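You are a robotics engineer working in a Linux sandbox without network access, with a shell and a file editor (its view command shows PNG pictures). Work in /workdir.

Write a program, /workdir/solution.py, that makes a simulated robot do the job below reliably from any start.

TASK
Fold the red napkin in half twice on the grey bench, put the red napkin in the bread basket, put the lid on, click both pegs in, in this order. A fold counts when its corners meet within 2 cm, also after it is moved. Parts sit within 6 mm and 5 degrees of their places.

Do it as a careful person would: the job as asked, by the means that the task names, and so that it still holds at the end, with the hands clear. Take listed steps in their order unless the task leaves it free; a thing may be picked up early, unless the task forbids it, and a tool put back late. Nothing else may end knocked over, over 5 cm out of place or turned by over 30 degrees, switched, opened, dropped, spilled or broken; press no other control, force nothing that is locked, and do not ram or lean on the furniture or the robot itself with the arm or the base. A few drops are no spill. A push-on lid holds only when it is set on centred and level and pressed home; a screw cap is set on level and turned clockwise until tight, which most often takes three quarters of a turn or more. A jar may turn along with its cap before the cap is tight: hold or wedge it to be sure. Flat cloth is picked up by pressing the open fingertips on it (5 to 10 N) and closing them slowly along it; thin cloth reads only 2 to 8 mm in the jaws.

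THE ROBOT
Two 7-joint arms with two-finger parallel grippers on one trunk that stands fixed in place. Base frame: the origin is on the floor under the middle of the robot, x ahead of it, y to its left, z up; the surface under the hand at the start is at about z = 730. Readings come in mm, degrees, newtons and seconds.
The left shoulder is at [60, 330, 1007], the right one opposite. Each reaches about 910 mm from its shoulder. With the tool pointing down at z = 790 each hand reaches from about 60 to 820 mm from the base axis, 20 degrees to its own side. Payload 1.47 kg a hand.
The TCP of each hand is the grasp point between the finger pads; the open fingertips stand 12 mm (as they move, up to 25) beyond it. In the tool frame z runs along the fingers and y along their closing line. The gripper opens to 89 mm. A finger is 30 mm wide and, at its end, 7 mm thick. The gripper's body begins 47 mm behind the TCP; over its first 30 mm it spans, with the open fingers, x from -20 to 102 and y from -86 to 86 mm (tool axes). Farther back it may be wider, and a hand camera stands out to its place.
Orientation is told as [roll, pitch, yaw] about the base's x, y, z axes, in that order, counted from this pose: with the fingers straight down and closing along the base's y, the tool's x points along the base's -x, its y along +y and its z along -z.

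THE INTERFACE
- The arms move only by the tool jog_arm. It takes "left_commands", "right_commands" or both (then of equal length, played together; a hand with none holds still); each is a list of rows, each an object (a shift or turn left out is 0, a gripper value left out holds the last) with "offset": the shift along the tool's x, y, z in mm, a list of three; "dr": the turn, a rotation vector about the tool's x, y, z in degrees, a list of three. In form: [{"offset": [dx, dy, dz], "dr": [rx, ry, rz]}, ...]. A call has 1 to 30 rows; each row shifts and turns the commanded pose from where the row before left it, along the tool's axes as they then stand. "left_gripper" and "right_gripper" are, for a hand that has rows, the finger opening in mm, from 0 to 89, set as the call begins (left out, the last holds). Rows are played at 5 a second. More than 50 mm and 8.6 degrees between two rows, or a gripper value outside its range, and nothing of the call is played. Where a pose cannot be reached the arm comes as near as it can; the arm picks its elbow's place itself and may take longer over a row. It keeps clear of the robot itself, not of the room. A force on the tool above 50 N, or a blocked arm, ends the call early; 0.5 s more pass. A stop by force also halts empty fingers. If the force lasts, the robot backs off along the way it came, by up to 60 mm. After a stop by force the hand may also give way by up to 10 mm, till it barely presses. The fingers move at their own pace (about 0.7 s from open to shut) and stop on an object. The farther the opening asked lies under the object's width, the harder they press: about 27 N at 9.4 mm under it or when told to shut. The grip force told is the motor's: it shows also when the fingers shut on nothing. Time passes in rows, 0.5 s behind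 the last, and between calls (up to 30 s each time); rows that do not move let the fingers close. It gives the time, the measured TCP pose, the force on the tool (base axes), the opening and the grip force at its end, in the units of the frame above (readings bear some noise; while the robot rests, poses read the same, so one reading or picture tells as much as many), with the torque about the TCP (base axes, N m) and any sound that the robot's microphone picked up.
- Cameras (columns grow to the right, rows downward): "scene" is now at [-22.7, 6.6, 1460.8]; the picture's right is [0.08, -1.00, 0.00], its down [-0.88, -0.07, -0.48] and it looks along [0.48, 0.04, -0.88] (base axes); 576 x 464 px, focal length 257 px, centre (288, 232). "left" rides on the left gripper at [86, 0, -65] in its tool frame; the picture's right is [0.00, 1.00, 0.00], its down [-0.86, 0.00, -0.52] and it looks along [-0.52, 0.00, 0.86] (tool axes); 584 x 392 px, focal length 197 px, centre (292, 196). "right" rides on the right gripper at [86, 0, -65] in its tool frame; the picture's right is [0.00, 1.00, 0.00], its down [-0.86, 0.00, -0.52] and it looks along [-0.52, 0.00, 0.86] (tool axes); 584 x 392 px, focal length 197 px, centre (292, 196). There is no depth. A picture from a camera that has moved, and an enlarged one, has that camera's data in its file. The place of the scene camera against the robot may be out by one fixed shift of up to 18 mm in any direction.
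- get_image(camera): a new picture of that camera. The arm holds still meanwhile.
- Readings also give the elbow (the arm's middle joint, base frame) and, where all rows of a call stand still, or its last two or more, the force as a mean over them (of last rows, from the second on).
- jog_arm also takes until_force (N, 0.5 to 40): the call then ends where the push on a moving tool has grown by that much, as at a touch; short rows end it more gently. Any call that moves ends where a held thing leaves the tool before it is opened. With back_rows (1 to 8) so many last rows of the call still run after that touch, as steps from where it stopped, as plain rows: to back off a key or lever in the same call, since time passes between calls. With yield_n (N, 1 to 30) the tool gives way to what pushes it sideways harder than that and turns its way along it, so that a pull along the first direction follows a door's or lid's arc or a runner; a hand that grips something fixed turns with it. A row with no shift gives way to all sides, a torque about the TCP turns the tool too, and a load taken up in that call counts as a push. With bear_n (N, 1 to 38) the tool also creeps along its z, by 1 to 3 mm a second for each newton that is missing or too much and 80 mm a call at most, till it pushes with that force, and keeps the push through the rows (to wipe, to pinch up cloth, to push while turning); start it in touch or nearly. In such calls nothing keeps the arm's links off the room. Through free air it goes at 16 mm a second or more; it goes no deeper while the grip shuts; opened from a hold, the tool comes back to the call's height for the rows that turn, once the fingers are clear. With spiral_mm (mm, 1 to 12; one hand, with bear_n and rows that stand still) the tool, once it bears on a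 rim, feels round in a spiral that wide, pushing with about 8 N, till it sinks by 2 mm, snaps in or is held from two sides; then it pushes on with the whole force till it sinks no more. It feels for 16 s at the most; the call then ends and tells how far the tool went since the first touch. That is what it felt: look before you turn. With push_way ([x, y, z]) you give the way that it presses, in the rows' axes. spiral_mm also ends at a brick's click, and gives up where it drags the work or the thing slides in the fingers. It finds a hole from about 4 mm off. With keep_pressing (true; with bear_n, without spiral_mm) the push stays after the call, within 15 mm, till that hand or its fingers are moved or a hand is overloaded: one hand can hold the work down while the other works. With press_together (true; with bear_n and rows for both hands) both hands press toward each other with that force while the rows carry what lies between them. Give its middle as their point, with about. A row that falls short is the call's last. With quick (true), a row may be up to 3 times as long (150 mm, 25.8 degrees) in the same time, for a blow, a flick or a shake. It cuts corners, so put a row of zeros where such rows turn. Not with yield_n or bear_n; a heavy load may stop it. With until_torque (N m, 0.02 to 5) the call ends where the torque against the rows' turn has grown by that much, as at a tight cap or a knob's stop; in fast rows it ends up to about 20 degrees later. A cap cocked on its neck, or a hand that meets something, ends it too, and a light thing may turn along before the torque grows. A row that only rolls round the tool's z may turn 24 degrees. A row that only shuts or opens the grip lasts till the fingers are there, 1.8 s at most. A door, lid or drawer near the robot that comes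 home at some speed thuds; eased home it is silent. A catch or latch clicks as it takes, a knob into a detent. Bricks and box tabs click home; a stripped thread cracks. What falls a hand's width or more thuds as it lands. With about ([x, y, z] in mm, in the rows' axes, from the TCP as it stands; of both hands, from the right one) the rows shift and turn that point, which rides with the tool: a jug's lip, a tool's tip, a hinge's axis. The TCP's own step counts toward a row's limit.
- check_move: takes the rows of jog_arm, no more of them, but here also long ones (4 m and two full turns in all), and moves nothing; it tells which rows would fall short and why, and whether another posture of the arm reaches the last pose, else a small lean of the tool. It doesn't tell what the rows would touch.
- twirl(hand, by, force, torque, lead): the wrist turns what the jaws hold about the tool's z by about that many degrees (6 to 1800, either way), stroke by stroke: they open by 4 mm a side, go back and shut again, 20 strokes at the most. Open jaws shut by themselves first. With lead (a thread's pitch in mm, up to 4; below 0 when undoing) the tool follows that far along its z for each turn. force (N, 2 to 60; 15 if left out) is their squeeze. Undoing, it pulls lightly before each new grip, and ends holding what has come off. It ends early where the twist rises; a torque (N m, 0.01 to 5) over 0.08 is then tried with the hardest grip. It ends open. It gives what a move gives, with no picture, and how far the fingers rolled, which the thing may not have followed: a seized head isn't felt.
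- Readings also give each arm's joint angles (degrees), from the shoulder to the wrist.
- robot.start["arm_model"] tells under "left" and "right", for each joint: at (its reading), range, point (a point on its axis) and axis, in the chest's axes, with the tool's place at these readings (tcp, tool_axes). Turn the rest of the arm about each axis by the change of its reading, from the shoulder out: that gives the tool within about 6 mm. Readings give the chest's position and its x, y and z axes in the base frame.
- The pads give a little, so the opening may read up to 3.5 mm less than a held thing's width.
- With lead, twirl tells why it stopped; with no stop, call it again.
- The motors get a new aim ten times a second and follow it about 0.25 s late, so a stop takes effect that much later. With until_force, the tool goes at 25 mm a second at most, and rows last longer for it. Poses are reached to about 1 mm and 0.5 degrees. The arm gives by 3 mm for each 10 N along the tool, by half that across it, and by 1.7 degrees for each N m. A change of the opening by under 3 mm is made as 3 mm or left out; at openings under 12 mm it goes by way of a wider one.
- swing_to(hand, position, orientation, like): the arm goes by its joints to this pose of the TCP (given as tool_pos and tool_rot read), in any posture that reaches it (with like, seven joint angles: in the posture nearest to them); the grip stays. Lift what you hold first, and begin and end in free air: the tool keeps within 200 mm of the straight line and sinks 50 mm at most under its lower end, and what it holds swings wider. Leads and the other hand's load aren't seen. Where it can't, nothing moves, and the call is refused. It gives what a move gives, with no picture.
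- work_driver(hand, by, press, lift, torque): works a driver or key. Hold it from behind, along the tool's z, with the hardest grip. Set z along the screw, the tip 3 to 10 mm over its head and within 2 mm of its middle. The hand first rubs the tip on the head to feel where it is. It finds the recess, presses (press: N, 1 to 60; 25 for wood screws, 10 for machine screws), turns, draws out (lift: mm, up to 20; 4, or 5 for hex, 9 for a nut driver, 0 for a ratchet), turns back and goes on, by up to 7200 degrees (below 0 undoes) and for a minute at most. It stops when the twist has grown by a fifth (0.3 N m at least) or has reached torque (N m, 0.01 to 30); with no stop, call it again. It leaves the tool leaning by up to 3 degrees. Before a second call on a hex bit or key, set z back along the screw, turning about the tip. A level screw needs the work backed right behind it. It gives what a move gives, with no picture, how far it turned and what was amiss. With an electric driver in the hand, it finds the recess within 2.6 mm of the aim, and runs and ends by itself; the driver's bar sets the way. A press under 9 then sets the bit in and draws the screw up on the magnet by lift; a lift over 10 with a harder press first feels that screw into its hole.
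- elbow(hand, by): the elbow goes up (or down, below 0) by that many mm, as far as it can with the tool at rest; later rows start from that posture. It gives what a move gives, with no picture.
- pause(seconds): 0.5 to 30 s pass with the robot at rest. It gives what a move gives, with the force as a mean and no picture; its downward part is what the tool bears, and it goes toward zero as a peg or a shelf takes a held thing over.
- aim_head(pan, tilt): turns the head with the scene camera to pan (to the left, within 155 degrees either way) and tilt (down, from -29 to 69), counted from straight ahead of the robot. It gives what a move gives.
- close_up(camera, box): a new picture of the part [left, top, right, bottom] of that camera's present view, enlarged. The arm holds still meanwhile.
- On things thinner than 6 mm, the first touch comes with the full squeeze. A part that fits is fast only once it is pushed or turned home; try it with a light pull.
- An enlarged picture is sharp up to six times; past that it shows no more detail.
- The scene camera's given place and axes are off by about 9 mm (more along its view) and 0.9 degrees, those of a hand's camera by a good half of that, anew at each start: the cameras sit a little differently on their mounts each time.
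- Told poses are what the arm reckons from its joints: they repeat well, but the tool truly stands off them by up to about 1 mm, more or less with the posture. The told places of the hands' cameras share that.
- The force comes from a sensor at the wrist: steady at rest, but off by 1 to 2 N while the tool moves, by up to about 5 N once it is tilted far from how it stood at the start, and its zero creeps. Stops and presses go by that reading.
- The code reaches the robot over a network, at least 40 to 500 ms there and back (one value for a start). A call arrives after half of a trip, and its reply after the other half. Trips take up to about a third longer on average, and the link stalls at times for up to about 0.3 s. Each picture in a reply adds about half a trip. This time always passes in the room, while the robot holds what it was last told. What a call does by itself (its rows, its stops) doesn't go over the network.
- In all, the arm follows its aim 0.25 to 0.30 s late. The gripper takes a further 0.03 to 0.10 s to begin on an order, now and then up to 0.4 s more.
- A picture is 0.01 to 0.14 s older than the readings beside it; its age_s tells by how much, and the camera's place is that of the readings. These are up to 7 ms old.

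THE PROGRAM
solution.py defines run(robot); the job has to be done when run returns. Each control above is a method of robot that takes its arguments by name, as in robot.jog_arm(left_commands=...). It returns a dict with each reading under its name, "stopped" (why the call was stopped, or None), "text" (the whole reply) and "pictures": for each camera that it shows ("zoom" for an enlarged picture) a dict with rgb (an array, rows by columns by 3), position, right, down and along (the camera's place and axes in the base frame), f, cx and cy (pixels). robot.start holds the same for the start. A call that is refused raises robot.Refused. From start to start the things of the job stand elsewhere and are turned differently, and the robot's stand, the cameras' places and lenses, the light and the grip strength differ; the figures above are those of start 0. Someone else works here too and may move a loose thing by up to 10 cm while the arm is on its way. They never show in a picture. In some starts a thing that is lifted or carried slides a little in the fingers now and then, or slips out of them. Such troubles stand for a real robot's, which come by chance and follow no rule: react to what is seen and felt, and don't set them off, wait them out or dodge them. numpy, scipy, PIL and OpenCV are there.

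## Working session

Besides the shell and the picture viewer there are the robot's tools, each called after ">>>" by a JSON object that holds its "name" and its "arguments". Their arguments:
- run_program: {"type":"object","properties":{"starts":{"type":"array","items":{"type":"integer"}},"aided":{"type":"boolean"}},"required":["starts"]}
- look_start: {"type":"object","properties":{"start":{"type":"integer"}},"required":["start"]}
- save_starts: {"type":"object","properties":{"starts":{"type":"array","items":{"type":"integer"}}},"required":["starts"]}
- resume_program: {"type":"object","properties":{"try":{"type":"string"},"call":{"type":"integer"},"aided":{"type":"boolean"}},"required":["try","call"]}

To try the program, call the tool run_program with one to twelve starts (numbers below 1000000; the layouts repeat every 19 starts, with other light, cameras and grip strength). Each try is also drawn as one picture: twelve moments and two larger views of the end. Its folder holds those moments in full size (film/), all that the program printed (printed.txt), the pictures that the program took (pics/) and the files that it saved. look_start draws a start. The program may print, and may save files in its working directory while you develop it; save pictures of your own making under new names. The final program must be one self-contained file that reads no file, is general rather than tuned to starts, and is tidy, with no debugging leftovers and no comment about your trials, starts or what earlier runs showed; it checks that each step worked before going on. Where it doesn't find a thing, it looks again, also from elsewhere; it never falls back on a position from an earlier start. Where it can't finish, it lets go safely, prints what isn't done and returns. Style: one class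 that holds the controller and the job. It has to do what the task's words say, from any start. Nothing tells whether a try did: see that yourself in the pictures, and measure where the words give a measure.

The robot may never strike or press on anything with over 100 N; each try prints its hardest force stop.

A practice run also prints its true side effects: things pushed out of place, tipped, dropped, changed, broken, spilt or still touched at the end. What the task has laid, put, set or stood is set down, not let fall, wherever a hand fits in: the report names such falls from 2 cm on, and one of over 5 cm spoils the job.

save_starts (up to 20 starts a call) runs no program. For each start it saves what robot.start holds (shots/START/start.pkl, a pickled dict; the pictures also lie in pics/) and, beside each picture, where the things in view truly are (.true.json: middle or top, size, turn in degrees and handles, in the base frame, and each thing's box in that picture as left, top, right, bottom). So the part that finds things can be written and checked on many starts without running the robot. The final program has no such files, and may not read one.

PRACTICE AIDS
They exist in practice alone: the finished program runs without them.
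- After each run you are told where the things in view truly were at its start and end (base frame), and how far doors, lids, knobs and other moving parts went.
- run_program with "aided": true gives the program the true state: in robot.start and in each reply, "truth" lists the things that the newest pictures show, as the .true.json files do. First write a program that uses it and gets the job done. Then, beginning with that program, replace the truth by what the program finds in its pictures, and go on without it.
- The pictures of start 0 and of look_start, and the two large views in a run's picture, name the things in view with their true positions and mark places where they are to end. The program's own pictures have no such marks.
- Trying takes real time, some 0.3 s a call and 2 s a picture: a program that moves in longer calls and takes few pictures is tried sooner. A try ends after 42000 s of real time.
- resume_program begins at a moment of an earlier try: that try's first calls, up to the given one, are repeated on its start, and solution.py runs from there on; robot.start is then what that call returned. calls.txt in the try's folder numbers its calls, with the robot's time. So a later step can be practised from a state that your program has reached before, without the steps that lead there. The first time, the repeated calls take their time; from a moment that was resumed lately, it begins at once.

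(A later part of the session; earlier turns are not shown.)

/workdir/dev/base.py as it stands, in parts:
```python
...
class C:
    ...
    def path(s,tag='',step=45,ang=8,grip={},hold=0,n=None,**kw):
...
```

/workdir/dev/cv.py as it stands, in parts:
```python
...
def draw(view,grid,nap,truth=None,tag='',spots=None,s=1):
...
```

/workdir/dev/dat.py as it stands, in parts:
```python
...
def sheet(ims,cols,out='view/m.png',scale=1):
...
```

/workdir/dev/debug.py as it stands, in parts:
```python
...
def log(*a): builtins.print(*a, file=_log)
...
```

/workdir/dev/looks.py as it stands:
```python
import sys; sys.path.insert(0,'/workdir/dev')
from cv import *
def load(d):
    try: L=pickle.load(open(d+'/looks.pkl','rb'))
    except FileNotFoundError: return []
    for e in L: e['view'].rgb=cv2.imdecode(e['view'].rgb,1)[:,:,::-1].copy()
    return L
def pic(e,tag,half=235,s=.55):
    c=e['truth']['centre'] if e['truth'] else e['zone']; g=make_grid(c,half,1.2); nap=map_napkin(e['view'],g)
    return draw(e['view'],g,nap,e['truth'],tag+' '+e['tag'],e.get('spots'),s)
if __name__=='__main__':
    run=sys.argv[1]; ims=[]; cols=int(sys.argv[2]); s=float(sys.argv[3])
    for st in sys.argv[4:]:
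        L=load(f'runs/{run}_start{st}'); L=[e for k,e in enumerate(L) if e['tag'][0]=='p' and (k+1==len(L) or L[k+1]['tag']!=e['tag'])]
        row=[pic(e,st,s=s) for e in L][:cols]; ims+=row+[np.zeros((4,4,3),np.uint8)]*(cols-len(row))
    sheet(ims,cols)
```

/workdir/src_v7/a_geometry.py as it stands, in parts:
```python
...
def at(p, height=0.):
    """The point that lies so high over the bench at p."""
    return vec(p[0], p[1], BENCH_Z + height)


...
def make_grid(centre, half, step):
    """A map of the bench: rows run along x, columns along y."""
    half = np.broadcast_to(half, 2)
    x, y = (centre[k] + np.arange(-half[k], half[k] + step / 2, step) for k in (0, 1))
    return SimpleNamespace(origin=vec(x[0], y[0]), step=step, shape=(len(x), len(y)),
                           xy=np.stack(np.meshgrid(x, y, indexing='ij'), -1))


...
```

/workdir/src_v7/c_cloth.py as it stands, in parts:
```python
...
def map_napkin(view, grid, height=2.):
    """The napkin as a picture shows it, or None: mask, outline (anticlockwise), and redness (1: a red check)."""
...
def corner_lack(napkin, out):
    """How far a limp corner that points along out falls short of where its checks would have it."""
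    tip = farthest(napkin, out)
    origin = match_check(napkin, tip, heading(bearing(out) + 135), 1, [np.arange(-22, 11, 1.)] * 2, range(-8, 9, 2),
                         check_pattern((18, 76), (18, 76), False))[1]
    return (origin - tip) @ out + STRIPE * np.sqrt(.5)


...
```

```bash
cd /workdir; cat dev/x1.py | cut -c1-260; for r in 090 091 093 094 095 096; do echo == $r; grep "RES" runs/${r}_start24/log.txt | cut -c1-120; done
```

```text
def run_no(): return int(os.path.basename(os.getcwd()).split('_')[0])
def stack(job, tag, out):
    Q = own(job)
    if Q is None: log('RES', tag, 'no truth'); return
    Q = Q[job.order]; m = Q.mean(0); d = Q - m
    log('RES', tag.ljust(7), int(spatial.distance.pdist(Q).max()), 'mean', int((m - job.basket.centre) @ out), int(m[2] - 730), ' '.join('(%d,%d,%d)' % (q @ out, q @ across(out), q[2]) for q in d), 'op', job.opening('right'))
def put(job, napkin, path, depth=27, op=89, force=8, pitch=0):
    self = job
    centre, way, sizes = bounding_box(napkin, 0)
    out = -unit(way + across(way))
    place = centre - (sizes[0] / 2 - 4) * way - (sizes[1] / 2 - 4) * across(way) - depth * out
    basket, options = self.basket.centre, []
    for entry in (heading(self.basket.yaw + turn) for turn in (45, 135, 225, 315)):
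        toward = bearing(basket - 215 * entry - place)
        bends = wrap(toward - bearing(out)), wrap(bearing(entry) - toward)
        for flip in (0, 180):
            pick = self.cloth_pose('right', place, bearing(out) + flip)
            aim = lambda along, height, entry=entry, yaw=pick.yaw + sum(bends): self.aim('right', at(basket + along * entry, height), yaw, 89)
            cost = abs(bends[0]) + abs(bends[1]) + 400 * (abs(aim(0, 0).yaw - pick.yaw - sum(bends)) > 1)
            cost += self.strain('right', shifted(pick, UP * 3), 89) + sum(self.strain('right', aim(*step), 30, [self.basket]) for step in ((-215, 105), (105, 25)))
            options.append((cost, pick, aim, entry, bends))
    _, pick, aim, entry, bends = min(options, key=lambda option: option[0])
    log('RES bends', bends); stack(job, 'before', out)
    self.make_room('right', place)
    self.pinch({'right': pick}, op, force); stack(job, 'pinched', out)
    for leg in path:
        self.go({'right': [shifted(pick, UP * s[1] + s[2] * out) if s[0] == 'p' else aim(*s) for s in leg]}, step=22.); stack(job, str(leg[-1]), entry)
    self.let_go('right', 50, 90.); stack(job, 'left', entry)
    job._view = job.look('right', at(job.basket.centre, 8), 170, 400); keep(job, 'stowed', basket=job.basket); mark(job, 'stowed')
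STATES = {24: ('quarter82', [0, 3, 2, 1]), 20: ('quarter124', [0, 3, 2, 1]), 23: ('quarter161', [1, 0, 3, 2])}
def main(job):
    name, job.order = STATES[start_no()]; restore(job, '../089_start%d/state_%s.pkl' % (start_no(), name))
    nap = job.view_napkin(); job.locate('right', job.basket)
    put(job, nap, *VARIANT)

def nudge(job, inside, force, gain=1., layer=3):
    Q = own(job)[job.order]; out = -unit(at(Q.mean(0)) - job.basket.centre)
    want = at(Q[:3].mean(0)) - at(Q[layer]); place = at(Q[layer] + inside * out, 8)
    pose = min((job.cloth_pose('right', place, bearing(out) + t) for t in (90, 270)), key=lambda p: wrist_yaw('right', place, p.yaw)[1])
    job.press({'right': pose}, 0, force); log('RES pressed', job.pose('right').tip[2] - 730, job.force('right'), 'want', want @ out, want @ across(out)); stack(job, 'pressed', out)
    job.move({'right': shifted(job.pose('right'), gain * want)}, step=4., bear_n=force); stack(job, 'slid', out)
    job.go({'right': shifted(job.pose('right'), UP * 40)}); stack(job, 'off', out)
def nudges(job):
    nudge(job, 30, 3); job._view = job.look('right', at(job.basket.centre, 8), 170, 400); keep(job, 'stowed', basket=job.basket)
    nudge(job, 30, 2, 2); job._view = job.look('right', at(job.basket.centre, 8), 170, 400); keep(job, 'stowed', basket=job.basket)
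def scoop(self, hand, pose, inward, op, force, gain):
    self.press({hand: pose}, op, force); log('RES press', self.pose(hand).tip[2] - 730, self.force(hand))
    for width in list(np.arange(op - 12, 13, -12)) + [0]:
        self.move({hand: shifted(self.pose(hand), inward * gain * (self.opening(hand) - max(width, 4)) / 2)}, grip=width, bear_n=force, settle=1)
    self.hold([hand], 1, grip=0, bear_n=force); log('RES moved', (self.pose(hand).tip - pose.tip) @ inward, self.pose(hand).tip[2] - 730)
    self.taken[hand] = pose
    self.move({hand: shifted(self.pose(hand), UP * 12)}); tips(self, 'scoop')
def put2(job, napkin, path, op=50, outside=8, force=8, lat=0, gain=1., edge=0):
    self = job
    centre, way, sizes = bounding_box(napkin, 0); out = -across(way) if edge else -way; r = sizes[edge] / 2 + outside - op / 2
    place = centre + r * out - lat * across(out); basket = self.basket.centre
    entry = min((heading(self.basket.yaw + t) for t in (0, 90, 180, 270)), key=lambda e: norm(basket - 280 * e - self.zone))
    turn = wrap(bearing(entry) - bearing(out), 360)
    yaw = min((bearing(out) + 90, bearing(out) - 90), key=lambda y: max(wrist_yaw('right', place, y)[1], wrist_yaw('right', basket, y + turn)[1]) + 400 * (abs(wrist_yaw('right', basket, y + turn)[0] - wrist_yaw('right', place, y)[0] - turn) > 1))
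    pick = self.cloth_pose('right', place, yaw)
    aim = lambda along, height, lean=0: make_pose(at(basket + along * entry - lat * across(entry), height), pick.yaw + turn, lean * entry)
    log('RES turn', turn, pick.yaw); stack(job, 'before', out)
    self.make_room('right', place)
    (scoop(self, 'right', pick, -out, op, force, gain) if gain else (self.pinch({'right': pick}, op, force), tips(self, 'scoop'))); stack(job, 'pinched', out); r -= gain * op / 2
    goal = basket - 200 * entry - r * entry
    self.go({'right': [make_pose(at(centre + s * (goal - centre) + r * heading(bearing(out) + s * turn), 20), pick.yaw + s * turn) for s in np.linspace(0, 1, 7)]}, step=22.); stack(job, 'turned', entry)
    for leg in path:
        self.go({'right': [aim(*s) for s in leg]}, step=22.); stack(job, str(leg[-1]), entry)
    self.let_go('right', 40, 90.); stack(job, 'left', entry)
    job._view = job.look('right', at(job.basket.centre, 8), 170, 400); keep(job, 'stowed', basket=job.basket); mark(job, 'stowed')
def main(job):
    name, job.order = STATES[start_no()]; restore(job, '../089_start%d/state_%s.pkl' % (start_no(), name))
    nap = job.view_napkin(); job.locate('right', job.basket)
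    VARIANT[0](job, nap, *VARIANT[1:])
== 090
RES bends (77.25562271329568, -31.36905758794137)
RES before  11 mean -393 2 (1,-2,-1) (0,5,-1) (-1,1,0) (0,-4,4) op 32.4
RES op [3.6]
RES pinched 15 mean -382 3 (-1,-1,-2) (-1,5,-2) (-3,1,0) (6,-5,3) op 3.6
RES ('p', 40, 15) 16 mean -467 3 (-3,0,-2) (2,6,-2) (0,3,1) (1,-8,3) op 3.6
RES (-215, 105) 14 mean -354 2 (0,-3,-1) (-3,4,-1) (-3,1,0) (8,-2,1) op 3.6
RES (-60, 90) 12 mean -221 1 (-1,-3,0) (-2,5,0) (-3,1,0) (7,-2,2) op 3.6
RES (0, 68) 36 mean -177 16 (9,-4,-15) (1,3,-5) (-6,1,2) (-4,0,18) op 3.6
RES (60, 45) 21 mean -130 9 (-6,-7,-3) (-2,2,-3) (-1,1,3) (11,2,3) op 3.6
RES (108, 25) 22 mean -90 8 (-7,-6,-3) (-2,2,-3) (-2,1,2) (11,1,3) op 3.6
RES (95, 10) 21 mean -96 8 (-6,-7,-3) (-2,2,-3) (-2,1,2) (10,2,3) op 3.6
RES left    20 mean -97 8 (-6,-7,-3) (-1,3,-3) (-1,1,2) (10,1,4) op 49.6
RES stowed call 31 t 219 sides 20 12 5 11 diag 11 13 open 0.21 top 49.0
== 091
RES bends (77.1067972418823, -31.215877848414067)
RES before  11 mean -393 2 (1,-2,-1) (0,5,-1) (-1,1,0) (0,-4,4) op 32.4
RES op [3.1]
RES pinched 12 mean -386 2 (0,-2,-1) (0,5,-1) (-3,2,0) (3,-5,1) op 3.1
RES ('p', 250, -100) 39 mean -472 91 (8,-12,-16) (-3,-4,-3) (-1,7,3) (-3,8,16) op 3.1
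RES (-200, 255) 40 mean -274 94 (14,-4,-15) (0,-3,-2) (-4,4,2) (-9,3,15) op 3.1
RES (-120, 240) 46 mean -195 80 (22,1,-16) (-1,-4,-2) (-8,2,2) (-11,0,16) op 3.1
RES (-70, 200) 18 mean -165 47 (4,-1,-2) (2,-3,-6) (-4,4,-1) (-2,0,10) op 3.1
RES (0, 135) 23 mean -166 38 (13,-5,0) (-3,4,-5) (-5,6,-4) (-4,-4,9) op 3.1
RES (60, 65) 39 mean -128 6 (3,-25,2) (-3,10,-1) (-4,13,-1) (4,1,0) op 3.1
RES (95, 10) 36 mean -95 6 (4,-23,0) (-4,11,-1) (-6,11,-1) (6,0,3) op 3.1
RES left    36 mean -97 6 (4,-23,-1) (-4,11,-1) (-6,11,-1) (6,0,3) op 50.4
RES stowed call 31 t 222 sides 24 17 2 36 diag 36 16 open 0.2 top 48.0
== 093
RES bends (77.10686594880389, -31.25852795270825)
RES before  11 mean -393 2 (1,-2,-1) (0,5,-1) (-1,1,0) (0,-4,4) op 32.4
RES op [3.1]
RES pinched 13 mean -385 3 (-1,-2,-2) (0,5,-2) (-2,2,1) (5,-5,3) op 3.1
RES ('p', 25, 15) 13 mean -467 3 (-2,0,-2) (3,4,-2) (0,2,0) (0,-7,3) op 3.1
RES (-125, 66) 13 mean -306 3 (-3,-2,-2) (0,6,-2) (-1,2,1) (5,-5,3) op 3.1
RES (-60, 45) 17 mean -240 2 (-3,0,-1) (1,7,-1) (-2,1,1) (4,-9,1) op 3.1
RES (0, 30) 41 mean -175 17 (11,6,-15) (5,5,-3) (-7,-2,1) (-8,-9,16) op 3.1
RES (60, 22) 24 mean -137 19 (-2,7,7) (1,6,1) (-3,-2,-1) (5,-11,-7) op 3.1
RES (95, 10) 32 mean -102 7 (-8,12,-2) (1,5,-1) (-1,-3,2) (8,-14,2) op 3.1
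RES left    31 mean -102 7 (-8,12,-2) (1,5,-1) (-1,-4,2) (8,-13,2) op 49.9
RES stowed call 29 t 218 sides 31 13 10 11 diag 18 21 open 0.22 top 47.0
== 094
RES turn 135.8555298585677 93.0153691768646
RES before  11 mean -66 2 (2,0,-1) (-4,3,-1) (-2,0,0) (3,-2,4) op 32.4
RES op [2.9]
RES pinched 19 mean -56 3 (0,0,-2) (-6,3,-2) (-4,0,1) (11,-3,3) op 2.9
RES turned  21 mean -352 3 (-1,-1,-2) (-4,6,-2) (-5,3,1) (11,-7,2) op 2.9
RES (-185, 85) 21 mean -295 3 (0,-1,-2) (-5,4,-2) (-6,1,2) (12,-4,2) op 2.9
RES (-110, 95) 21 mean -217 2 (0,-1,-1) (-6,3,-1) (-6,1,1) (13,-3,2) op 2.9
RES (-40, 75) 22 mean -164 7 (0,-1,-6) (-1,3,-5) (-2,1,-4) (4,-3,15) op 2.9
RES (30, 50, 5) 20 mean -103 7 (-4,0,-2) (-4,3,-2) (-5,1,2) (14,-4,2) op 2.9
RES (66, 10, 10) 20 mean -76 7 (-3,0,-2) (-5,3,-2) (-5,1,1) (13,-4,2) op 2.9
RES left    18 mean -78 7 (-2,0,-2) (-4,3,-2) (-5,1,2) (12,-3,2) op 39.6
RES stowed call 29 t 214 sides 15 18 4 4 diag 5 18 open 0.26 top 28.0
== 095
RES turn 135.84833799609567 93.0153691768646
RES before  11 mean -67 2 (2,0,-1) (-4,3,-1) (-2,0,0) (3,-2,4) op 32.4
RES press 0.0017134408864194484 [ 0.1 -0.7  5.6]
RES moved 23.40826095462104 3.0007615372087457
RES pinched 10 mean -71 2 (2,0,-1) (-3,3,-1) (-2,0,0) (2,-2,3) op 12.8
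RES turned  20 mean -350 3 (-1,-1,-2) (-2,6,-2) (-3,4,2) (7,-10,2) op 11.2
RES (30, 50, 5) 25 mean -112 21 (-4,2,-3) (-5,4,3) (-4,2,6) (13,-9,-6) op 11.2
RES (56, 10, 10) 29 mean -94 8 (-2,1,-3) (-7,4,-3) (-7,2,2) (17,-9,3) op 11.2
RES left    28 mean -105 8 (-2,2,-3) (-6,4,-3) (-7,2,2) (16,-9,3) op 40.0
RES stowed call 28 t 217 sides 23 27 6 5 diag 8 28 open 0.27 top 25.0
== 096
RES turn 45.72578280573475 183.14918565750125
RES before  11 mean -488 2 (0,-2,-1) (3,4,-1) (0,2,0) (-2,-3,4) op 32.4
RES op [7.9]
RES pinched 10 mean -474 3 (-2,-2,-2) (3,4,-2) (0,2,0) (0,-3,3) op 7.9
RES turned  10 mean -286 3 (-2,-1,-2) (4,2,-2) (0,2,0) (-1,-4,3) op 7.6
RES (30, 50, 5) 10 mean -90 7 (-3,0,-2) (2,2,-2) (1,3,1) (0,-5,3) op 7.6
RES (66, 10, 10) 11 mean -68 8 (-1,0,-3) (1,3,-3) (0,3,2) (-1,-5,4) op 7.6
RES left    11 mean -68 8 (-1,0,-3) (1,3,-3) (0,3,2) (-1,-5,4) op 39.6
RES stowed call 24 t 211 sides 8 8 5 5 diag 6 11 open 0.27 top 16.0
```

```bash
cd /workdir; cat > dev/t7.py <<'EOF'
import sys; sys.path.insert(0,'/workdir/dev')
from looks import *
import re
ims=[]
for d in sorted(glob.glob(f'runs/{sys.argv[1]}_*')):
    seen=[int(l.split('seen')[1].split()[0]) for l in open(d+'/log.txt') if l.startswith('RES === curl')]
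    for e,s in zip([e for e in load(d) if e['tag']=='curl' and e['truth']],seen):
        Q=np.array(e['truth']['own_corners']); out=e['out']; k=int(np.argmax(Q@out))
        nap=map_napkin(e['view'],make_grid(at(Q[k])-40*out,110,1.2)); lack=corner_lack(nap,out)
        if s>=int(sys.argv[2]) and Q[k,2]<737:
            g=make_grid(at(Q[k])-12*out,42,.5); ims.append(draw(e['view'],g,None,e['truth'],'%s s%d z%d l%d'%(d[-2:],s,Q[k,2]-730,lack),None,1.))
sheet(ims,9)
EOF
python3 dev/t7.py 116 6
```

```text
(no output)
```

View /workdir/view/m.png

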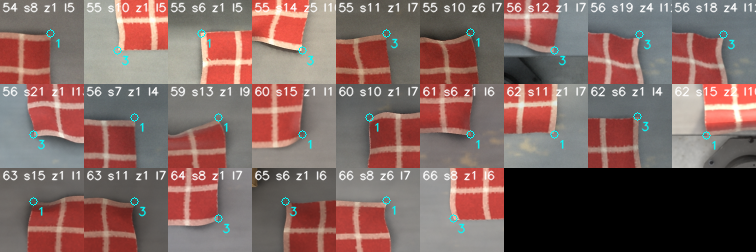

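```bash
cd /workdir; ls; wc -l src/*.py src_v6/*.py; cat src/a_geometry.py
```

```text
build.sh
dev
lay.py
lg.sh
mont.py
pics
res.sh
runs
shots
show.sh
sl.sh
solution.py
src
src_v1
src_v2
src_v3
src_v4
src_v5
src_v6
src_v7
start0
view
   219 src/a_geometry.py
    79 src/a_hand.py
   137 src/b_things.py
   223 src/c_cloth.py
   331 src/d_control.py
   279 src/e_rigid.py
   415 src/f_cloth.py
   139 src/g_job.py
   219 src_v6/a_geometry.py
    79 src_v6/a_hand.py
   135 src_v6/b_things.py
   203 src_v6/c_cloth.py
   331 src_v6/d_control.py
   262 src_v6/e_rigid.py
   396 src_v6/f_cloth.py
   131 src_v6/g_job.py
  3578 total
"""Fold the napkin twice, lay it in the bread basket, put the lid on and click both pegs in."""
from types import SimpleNamespace

import cv2
import numpy as np
from scipy import ndimage, spatial
from scipy.optimize import least_squares
from scipy.spatial.transform import Rotation

# The robot (mm). Hand poses are those of the tip of the closed fingers.
HANDS = ('left', 'right')
SIDE = {'left': 1, 'right': -1}
SHOULDER = {'left': np.array([60., 330, 1007]), 'right': np.array([60., -330, 1007])}
TIP = 25.
ARM_REACH, ARM_SPAN, WRIST_BACK, WRIST_ASIDE = 634., 405., 272., 76.
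TOOL_DOWN = np.diag([-1., 1, -1])
CAMERA_PLACE = np.array([86.4, 0, -89.7])
CAMERA_AXES = np.array([[0, -.8562, -.5166], [1, 0, 0], [0, -.5166, .8562]])
CAMERA_TILT = 31.1
PAD_HALF, PAD_SHORT = 15., 13.
BEND = .45
FREE_ROWS = 0.15
UP = np.array([0., 0, 1])

# The bench and the things on it (mm).
BENCH_Z, BENCH_DEPTH, BENCH_HALF = 730., 600., 640.
SILL_OUT, SILL_LOW = 32., 905.
HOLE_OUT, BASKET_HOLE, LID_HOLE, BASKET_INNER = 145., 4.5, 6.7, 110.
BLOCK_TOP, TAB_TOP, KNOB_MIDDLE, RACK_TOP = 34., 5., 44., 25.
PEG_RADIUS, PEG_LENGTH, PEG_TOP = 10.5, 46., 66.5
KNOB_GRIP, PIN_GRIP, HEAD_GRIP = 34., 19., 14.
NAPKIN, CHECK, STRIPE = 340., 34., 6.
FIRST_FOLD, RIDGE, DRAW, SCOOP, ARCH, STACK, LIMP_MARGIN = 60., 47., 50., 66., 46., 2.3, 48.


# ---------------------------------------------------------------- geometry

def vec(*parts):
    return np.array(parts, float)


def norm(v):
    return float(np.linalg.norm(v))


def unit(v):
    return np.asarray(v, float) / max(norm(v), 1e-9)


def at(p, height=0.):
    """The point that lies so high over the bench at p."""
    return vec(p[0], p[1], BENCH_Z + height)


def heading(degrees):
    return vec(np.cos(np.radians(degrees)), np.sin(np.radians(degrees)), 0)


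def bearing(v):
    return float(np.degrees(np.arctan2(v[1], v[0])))


def across(v):
    return vec(-v[1], v[0], 0)


def wrap(degrees, period=360.):
    return (degrees + period / 2) % period - period / 2


def spin(degrees):
    """The matrix of a rotation vector given in degrees."""
    return Rotation.from_rotvec(np.radians(degrees)).as_matrix()


def tool_axes(yaw, lean=(0, 0, 0)):
    """Tool axes for a yaw and a lean; the lean is the way, in degrees, that the fingers point."""
    return spin(-across(lean)) @ spin(UP * yaw) @ TOOL_DOWN


def yaw_and_lean(axes):
    z = axes[:, 2]
    lean = unit(vec(z[0], z[1], 0)) * np.degrees(np.arccos(np.clip(-z[2], -1, 1)))
    return bearing(-(spin(across(lean)) @ axes)[:, 0]), lean


def tip_rise(opening):
    """How far the fingertips draw back as the jaws open."""
    return 55 * (1 - np.sqrt(1 - (max(opening / 2 - 8.5, 0) / 55) ** 2))


# ---------------------------------------------------------------- pictures

def make_view(picture, mount=None):
    """A picture with its camera, corrected by the mount error (shift and turn, camera axes)."""
    axes = np.column_stack([picture[k] for k in ('right', 'down', 'along')]).astype(float)
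    place = np.array(picture['position'], float)
    if mount is not None:
        place, axes = place + axes @ mount[:3], axes @ spin(mount[3:])
    return SimpleNamespace(rgb=np.asarray(picture['rgb']), place=place, axes=axes, f=picture['f'],
                           centre=vec(picture['cx'], picture['cy']))


def project(view, points):
    d = (np.asarray(points, float) - view.place) @ view.axes
    return view.centre + view.f * d[..., :2] / np.maximum(d[..., 2:], 1e-6)


def lift_to(view, point, height):
    """Where the sight line through a point meets the level so high over the bench."""
    ray = np.asarray(point, float) - view.place
    return view.place + ray * (BENCH_Z + height - view.place[2]) / ray[..., 2:]


def meeting_point(views, points):
    """Where the sight lines of some views, each through its point, come nearest to each other."""
    rays = [unit(point - view.place) for view, point in zip(views, points)]
    planes = [np.eye(3) - np.outer(ray, ray) for ray in rays]
    return np.linalg.solve(sum(planes), sum(plane @ view.place for plane, view in zip(planes, views)))


def make_grid(centre, half, step):
    """A map of the bench: rows run along x, columns along y."""
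    half = np.broadcast_to(half, 2)
    x, y = (centre[k] + np.arange(-half[k], half[k] + step / 2, step) for k in (0, 1))
    return SimpleNamespace(origin=vec(x[0], y[0]), step=step, shape=(len(x), len(y)),
                           xy=np.stack(np.meshgrid(x, y, indexing='ij'), -1))


def cells(grid, points):
    """Row and column of points on a map."""
    return (np.asarray(points, float)[..., :2] - grid.origin) / grid.step


def sample(grid, image, points, order=1):
    return ndimage.map_coordinates(image, np.moveaxis(cells(grid, points), -1, 0), order=order, mode='nearest')


def top_view(view, grid, height=0.):
    """The picture laid on a level, and the part of that map that it shows clear of the fingers."""
    z = np.broadcast_to(BENCH_Z + np.asarray(height, float), grid.shape)
    uv = project(view, np.dstack([grid.xy, z]))
    rows, columns = view.rgb.shape[:2]
    seen = ((uv[..., 0] > 1) & (uv[..., 0] < columns - 1) & (uv[..., 1] > 1)
            & (uv[..., 1] < min(rows - 1, view.centre[1] + FREE_ROWS * view.f)))
    uv = np.clip(uv - .5, -9, 9999).astype(np.float32)
    return cv2.remap(view.rgb, uv[..., 0], uv[..., 1], cv2.INTER_LINEAR).astype(np.float32), seen


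def disc(radius):
    size = 2 * max(int(round(radius)), 1) + 1
    return cv2.getStructuringElement(cv2.MORPH_ELLIPSE, (size, size))


def morph(mask, operation, radius):
    return cv2.morphologyEx(mask.astype(np.uint8), operation, disc(radius)) > 0


def blobs(mask):
    """The connected parts of a mask, largest first."""
    labels, count = ndimage.label(mask)
    sizes = np.bincount(labels.ravel())[1:]
    return [labels == k + 1 for k in np.argsort(-sizes)[:min(count, 25)]]


def pad_edges(opening):
    """The far edge and the end of each finger pad, with a point on the pad (camera axes)."""
    edges = []
    for y in (-opening / 2, opening / 2):
        middle = (0, y, -PAD_SHORT - 20)
        edges.append([(-PAD_HALF, y, -PAD_SHORT - 5), (-PAD_HALF, y, -PAD_SHORT - 36), middle])
        edges.append([(4 - PAD_HALF, y, -PAD_SHORT), (PAD_HALF - 4, y, -PAD_SHORT), middle])
    return (np.array(edges) - CAMERA_PLACE) @ CAMERA_AXES


def trace_edge(grey, start, end, inside):
    """Points of the straight outline of a dark pad that runs near the line from start to end."""
    normal = across(unit(end - start))[:2]
    normal *= -np.sign(normal @ (inside - start))
    along, offsets = np.linspace(0, 1, 41), np.arange(-60, 60.1, .5)
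    points = start + along[:, None, None] * (end - start) + offsets[None, :, None] * normal
    profile = ndimage.map_coordinates(grey, [points[..., 1] - .5, points[..., 0] - .5], order=1, mode='nearest')
    slope = np.gradient(profile, axis=1)
    plain = np.roll(ndimage.maximum_filter1d(abs(slope), 24, axis=1), 22, axis=1) < 1.5
    votes = np.clip(slope / (profile + 12), 0, .03) * plain
    best, track = -1, None
    for slant in range(-20, 21):
        shifts = np.round((along - .5) * slant).astype(int)
        score = ndimage.gaussian_filter(np.mean([np.roll(v, -s) for v, s in zip(votes, shifts)], 0), 1.)[16:-16]
        if score.max() > best:
            best, track = score.max(), 16 + score.argmax() + shifts
    found = []
    for row, guess in enumerate(track):
        k = guess - 4 + slope[row, guess - 4:guess + 5].argmax()
        before, peak, after = slope[row, k - 1:k + 2]
        if peak > max(.5, before, after):
            found.append(points[row, k] + normal * .25 * (before - after) / (before - 2 * peak + after))
    return np.reshape(found, (-1, 2))


def fit_mount(view, opening):
    """The error of a hand camera's mount from the open fingers in its picture, and the fit's miss in pixels."""
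    def pixels(points, mount):
        d = (points - mount[:3]) @ spin(mount[3:])
        return view.centre + view.f * d[..., :2] / d[..., 2:]

    def misses(mount):
        lines = pixels(edges, mount)
        parts = [(found - a) @ across(unit(b - a))[:2] for (a, b, _), found in zip(lines, traced)]
        return np.concatenate(parts + [mount[:3] * .07, mount[3:] * .7])

    edges = pad_edges(opening)
    grey = ndimage.gaussian_filter(view.rgb.mean(2), 1.)
    mount = np.zeros(6)
    for _ in range(3):
        traced = [trace_edge(grey, *line) for line in pixels(edges, mount)]
        traced = [found if len(found) >= 20 else found[:0] for found in traced]
        mount = least_squares(misses, mount, loss='soft_l1', f_scale=.3).x
    return mount, float(np.percentile(abs(misses(mount)[:-6]), 70)) if all(map(len, traced)) else np.inf
```

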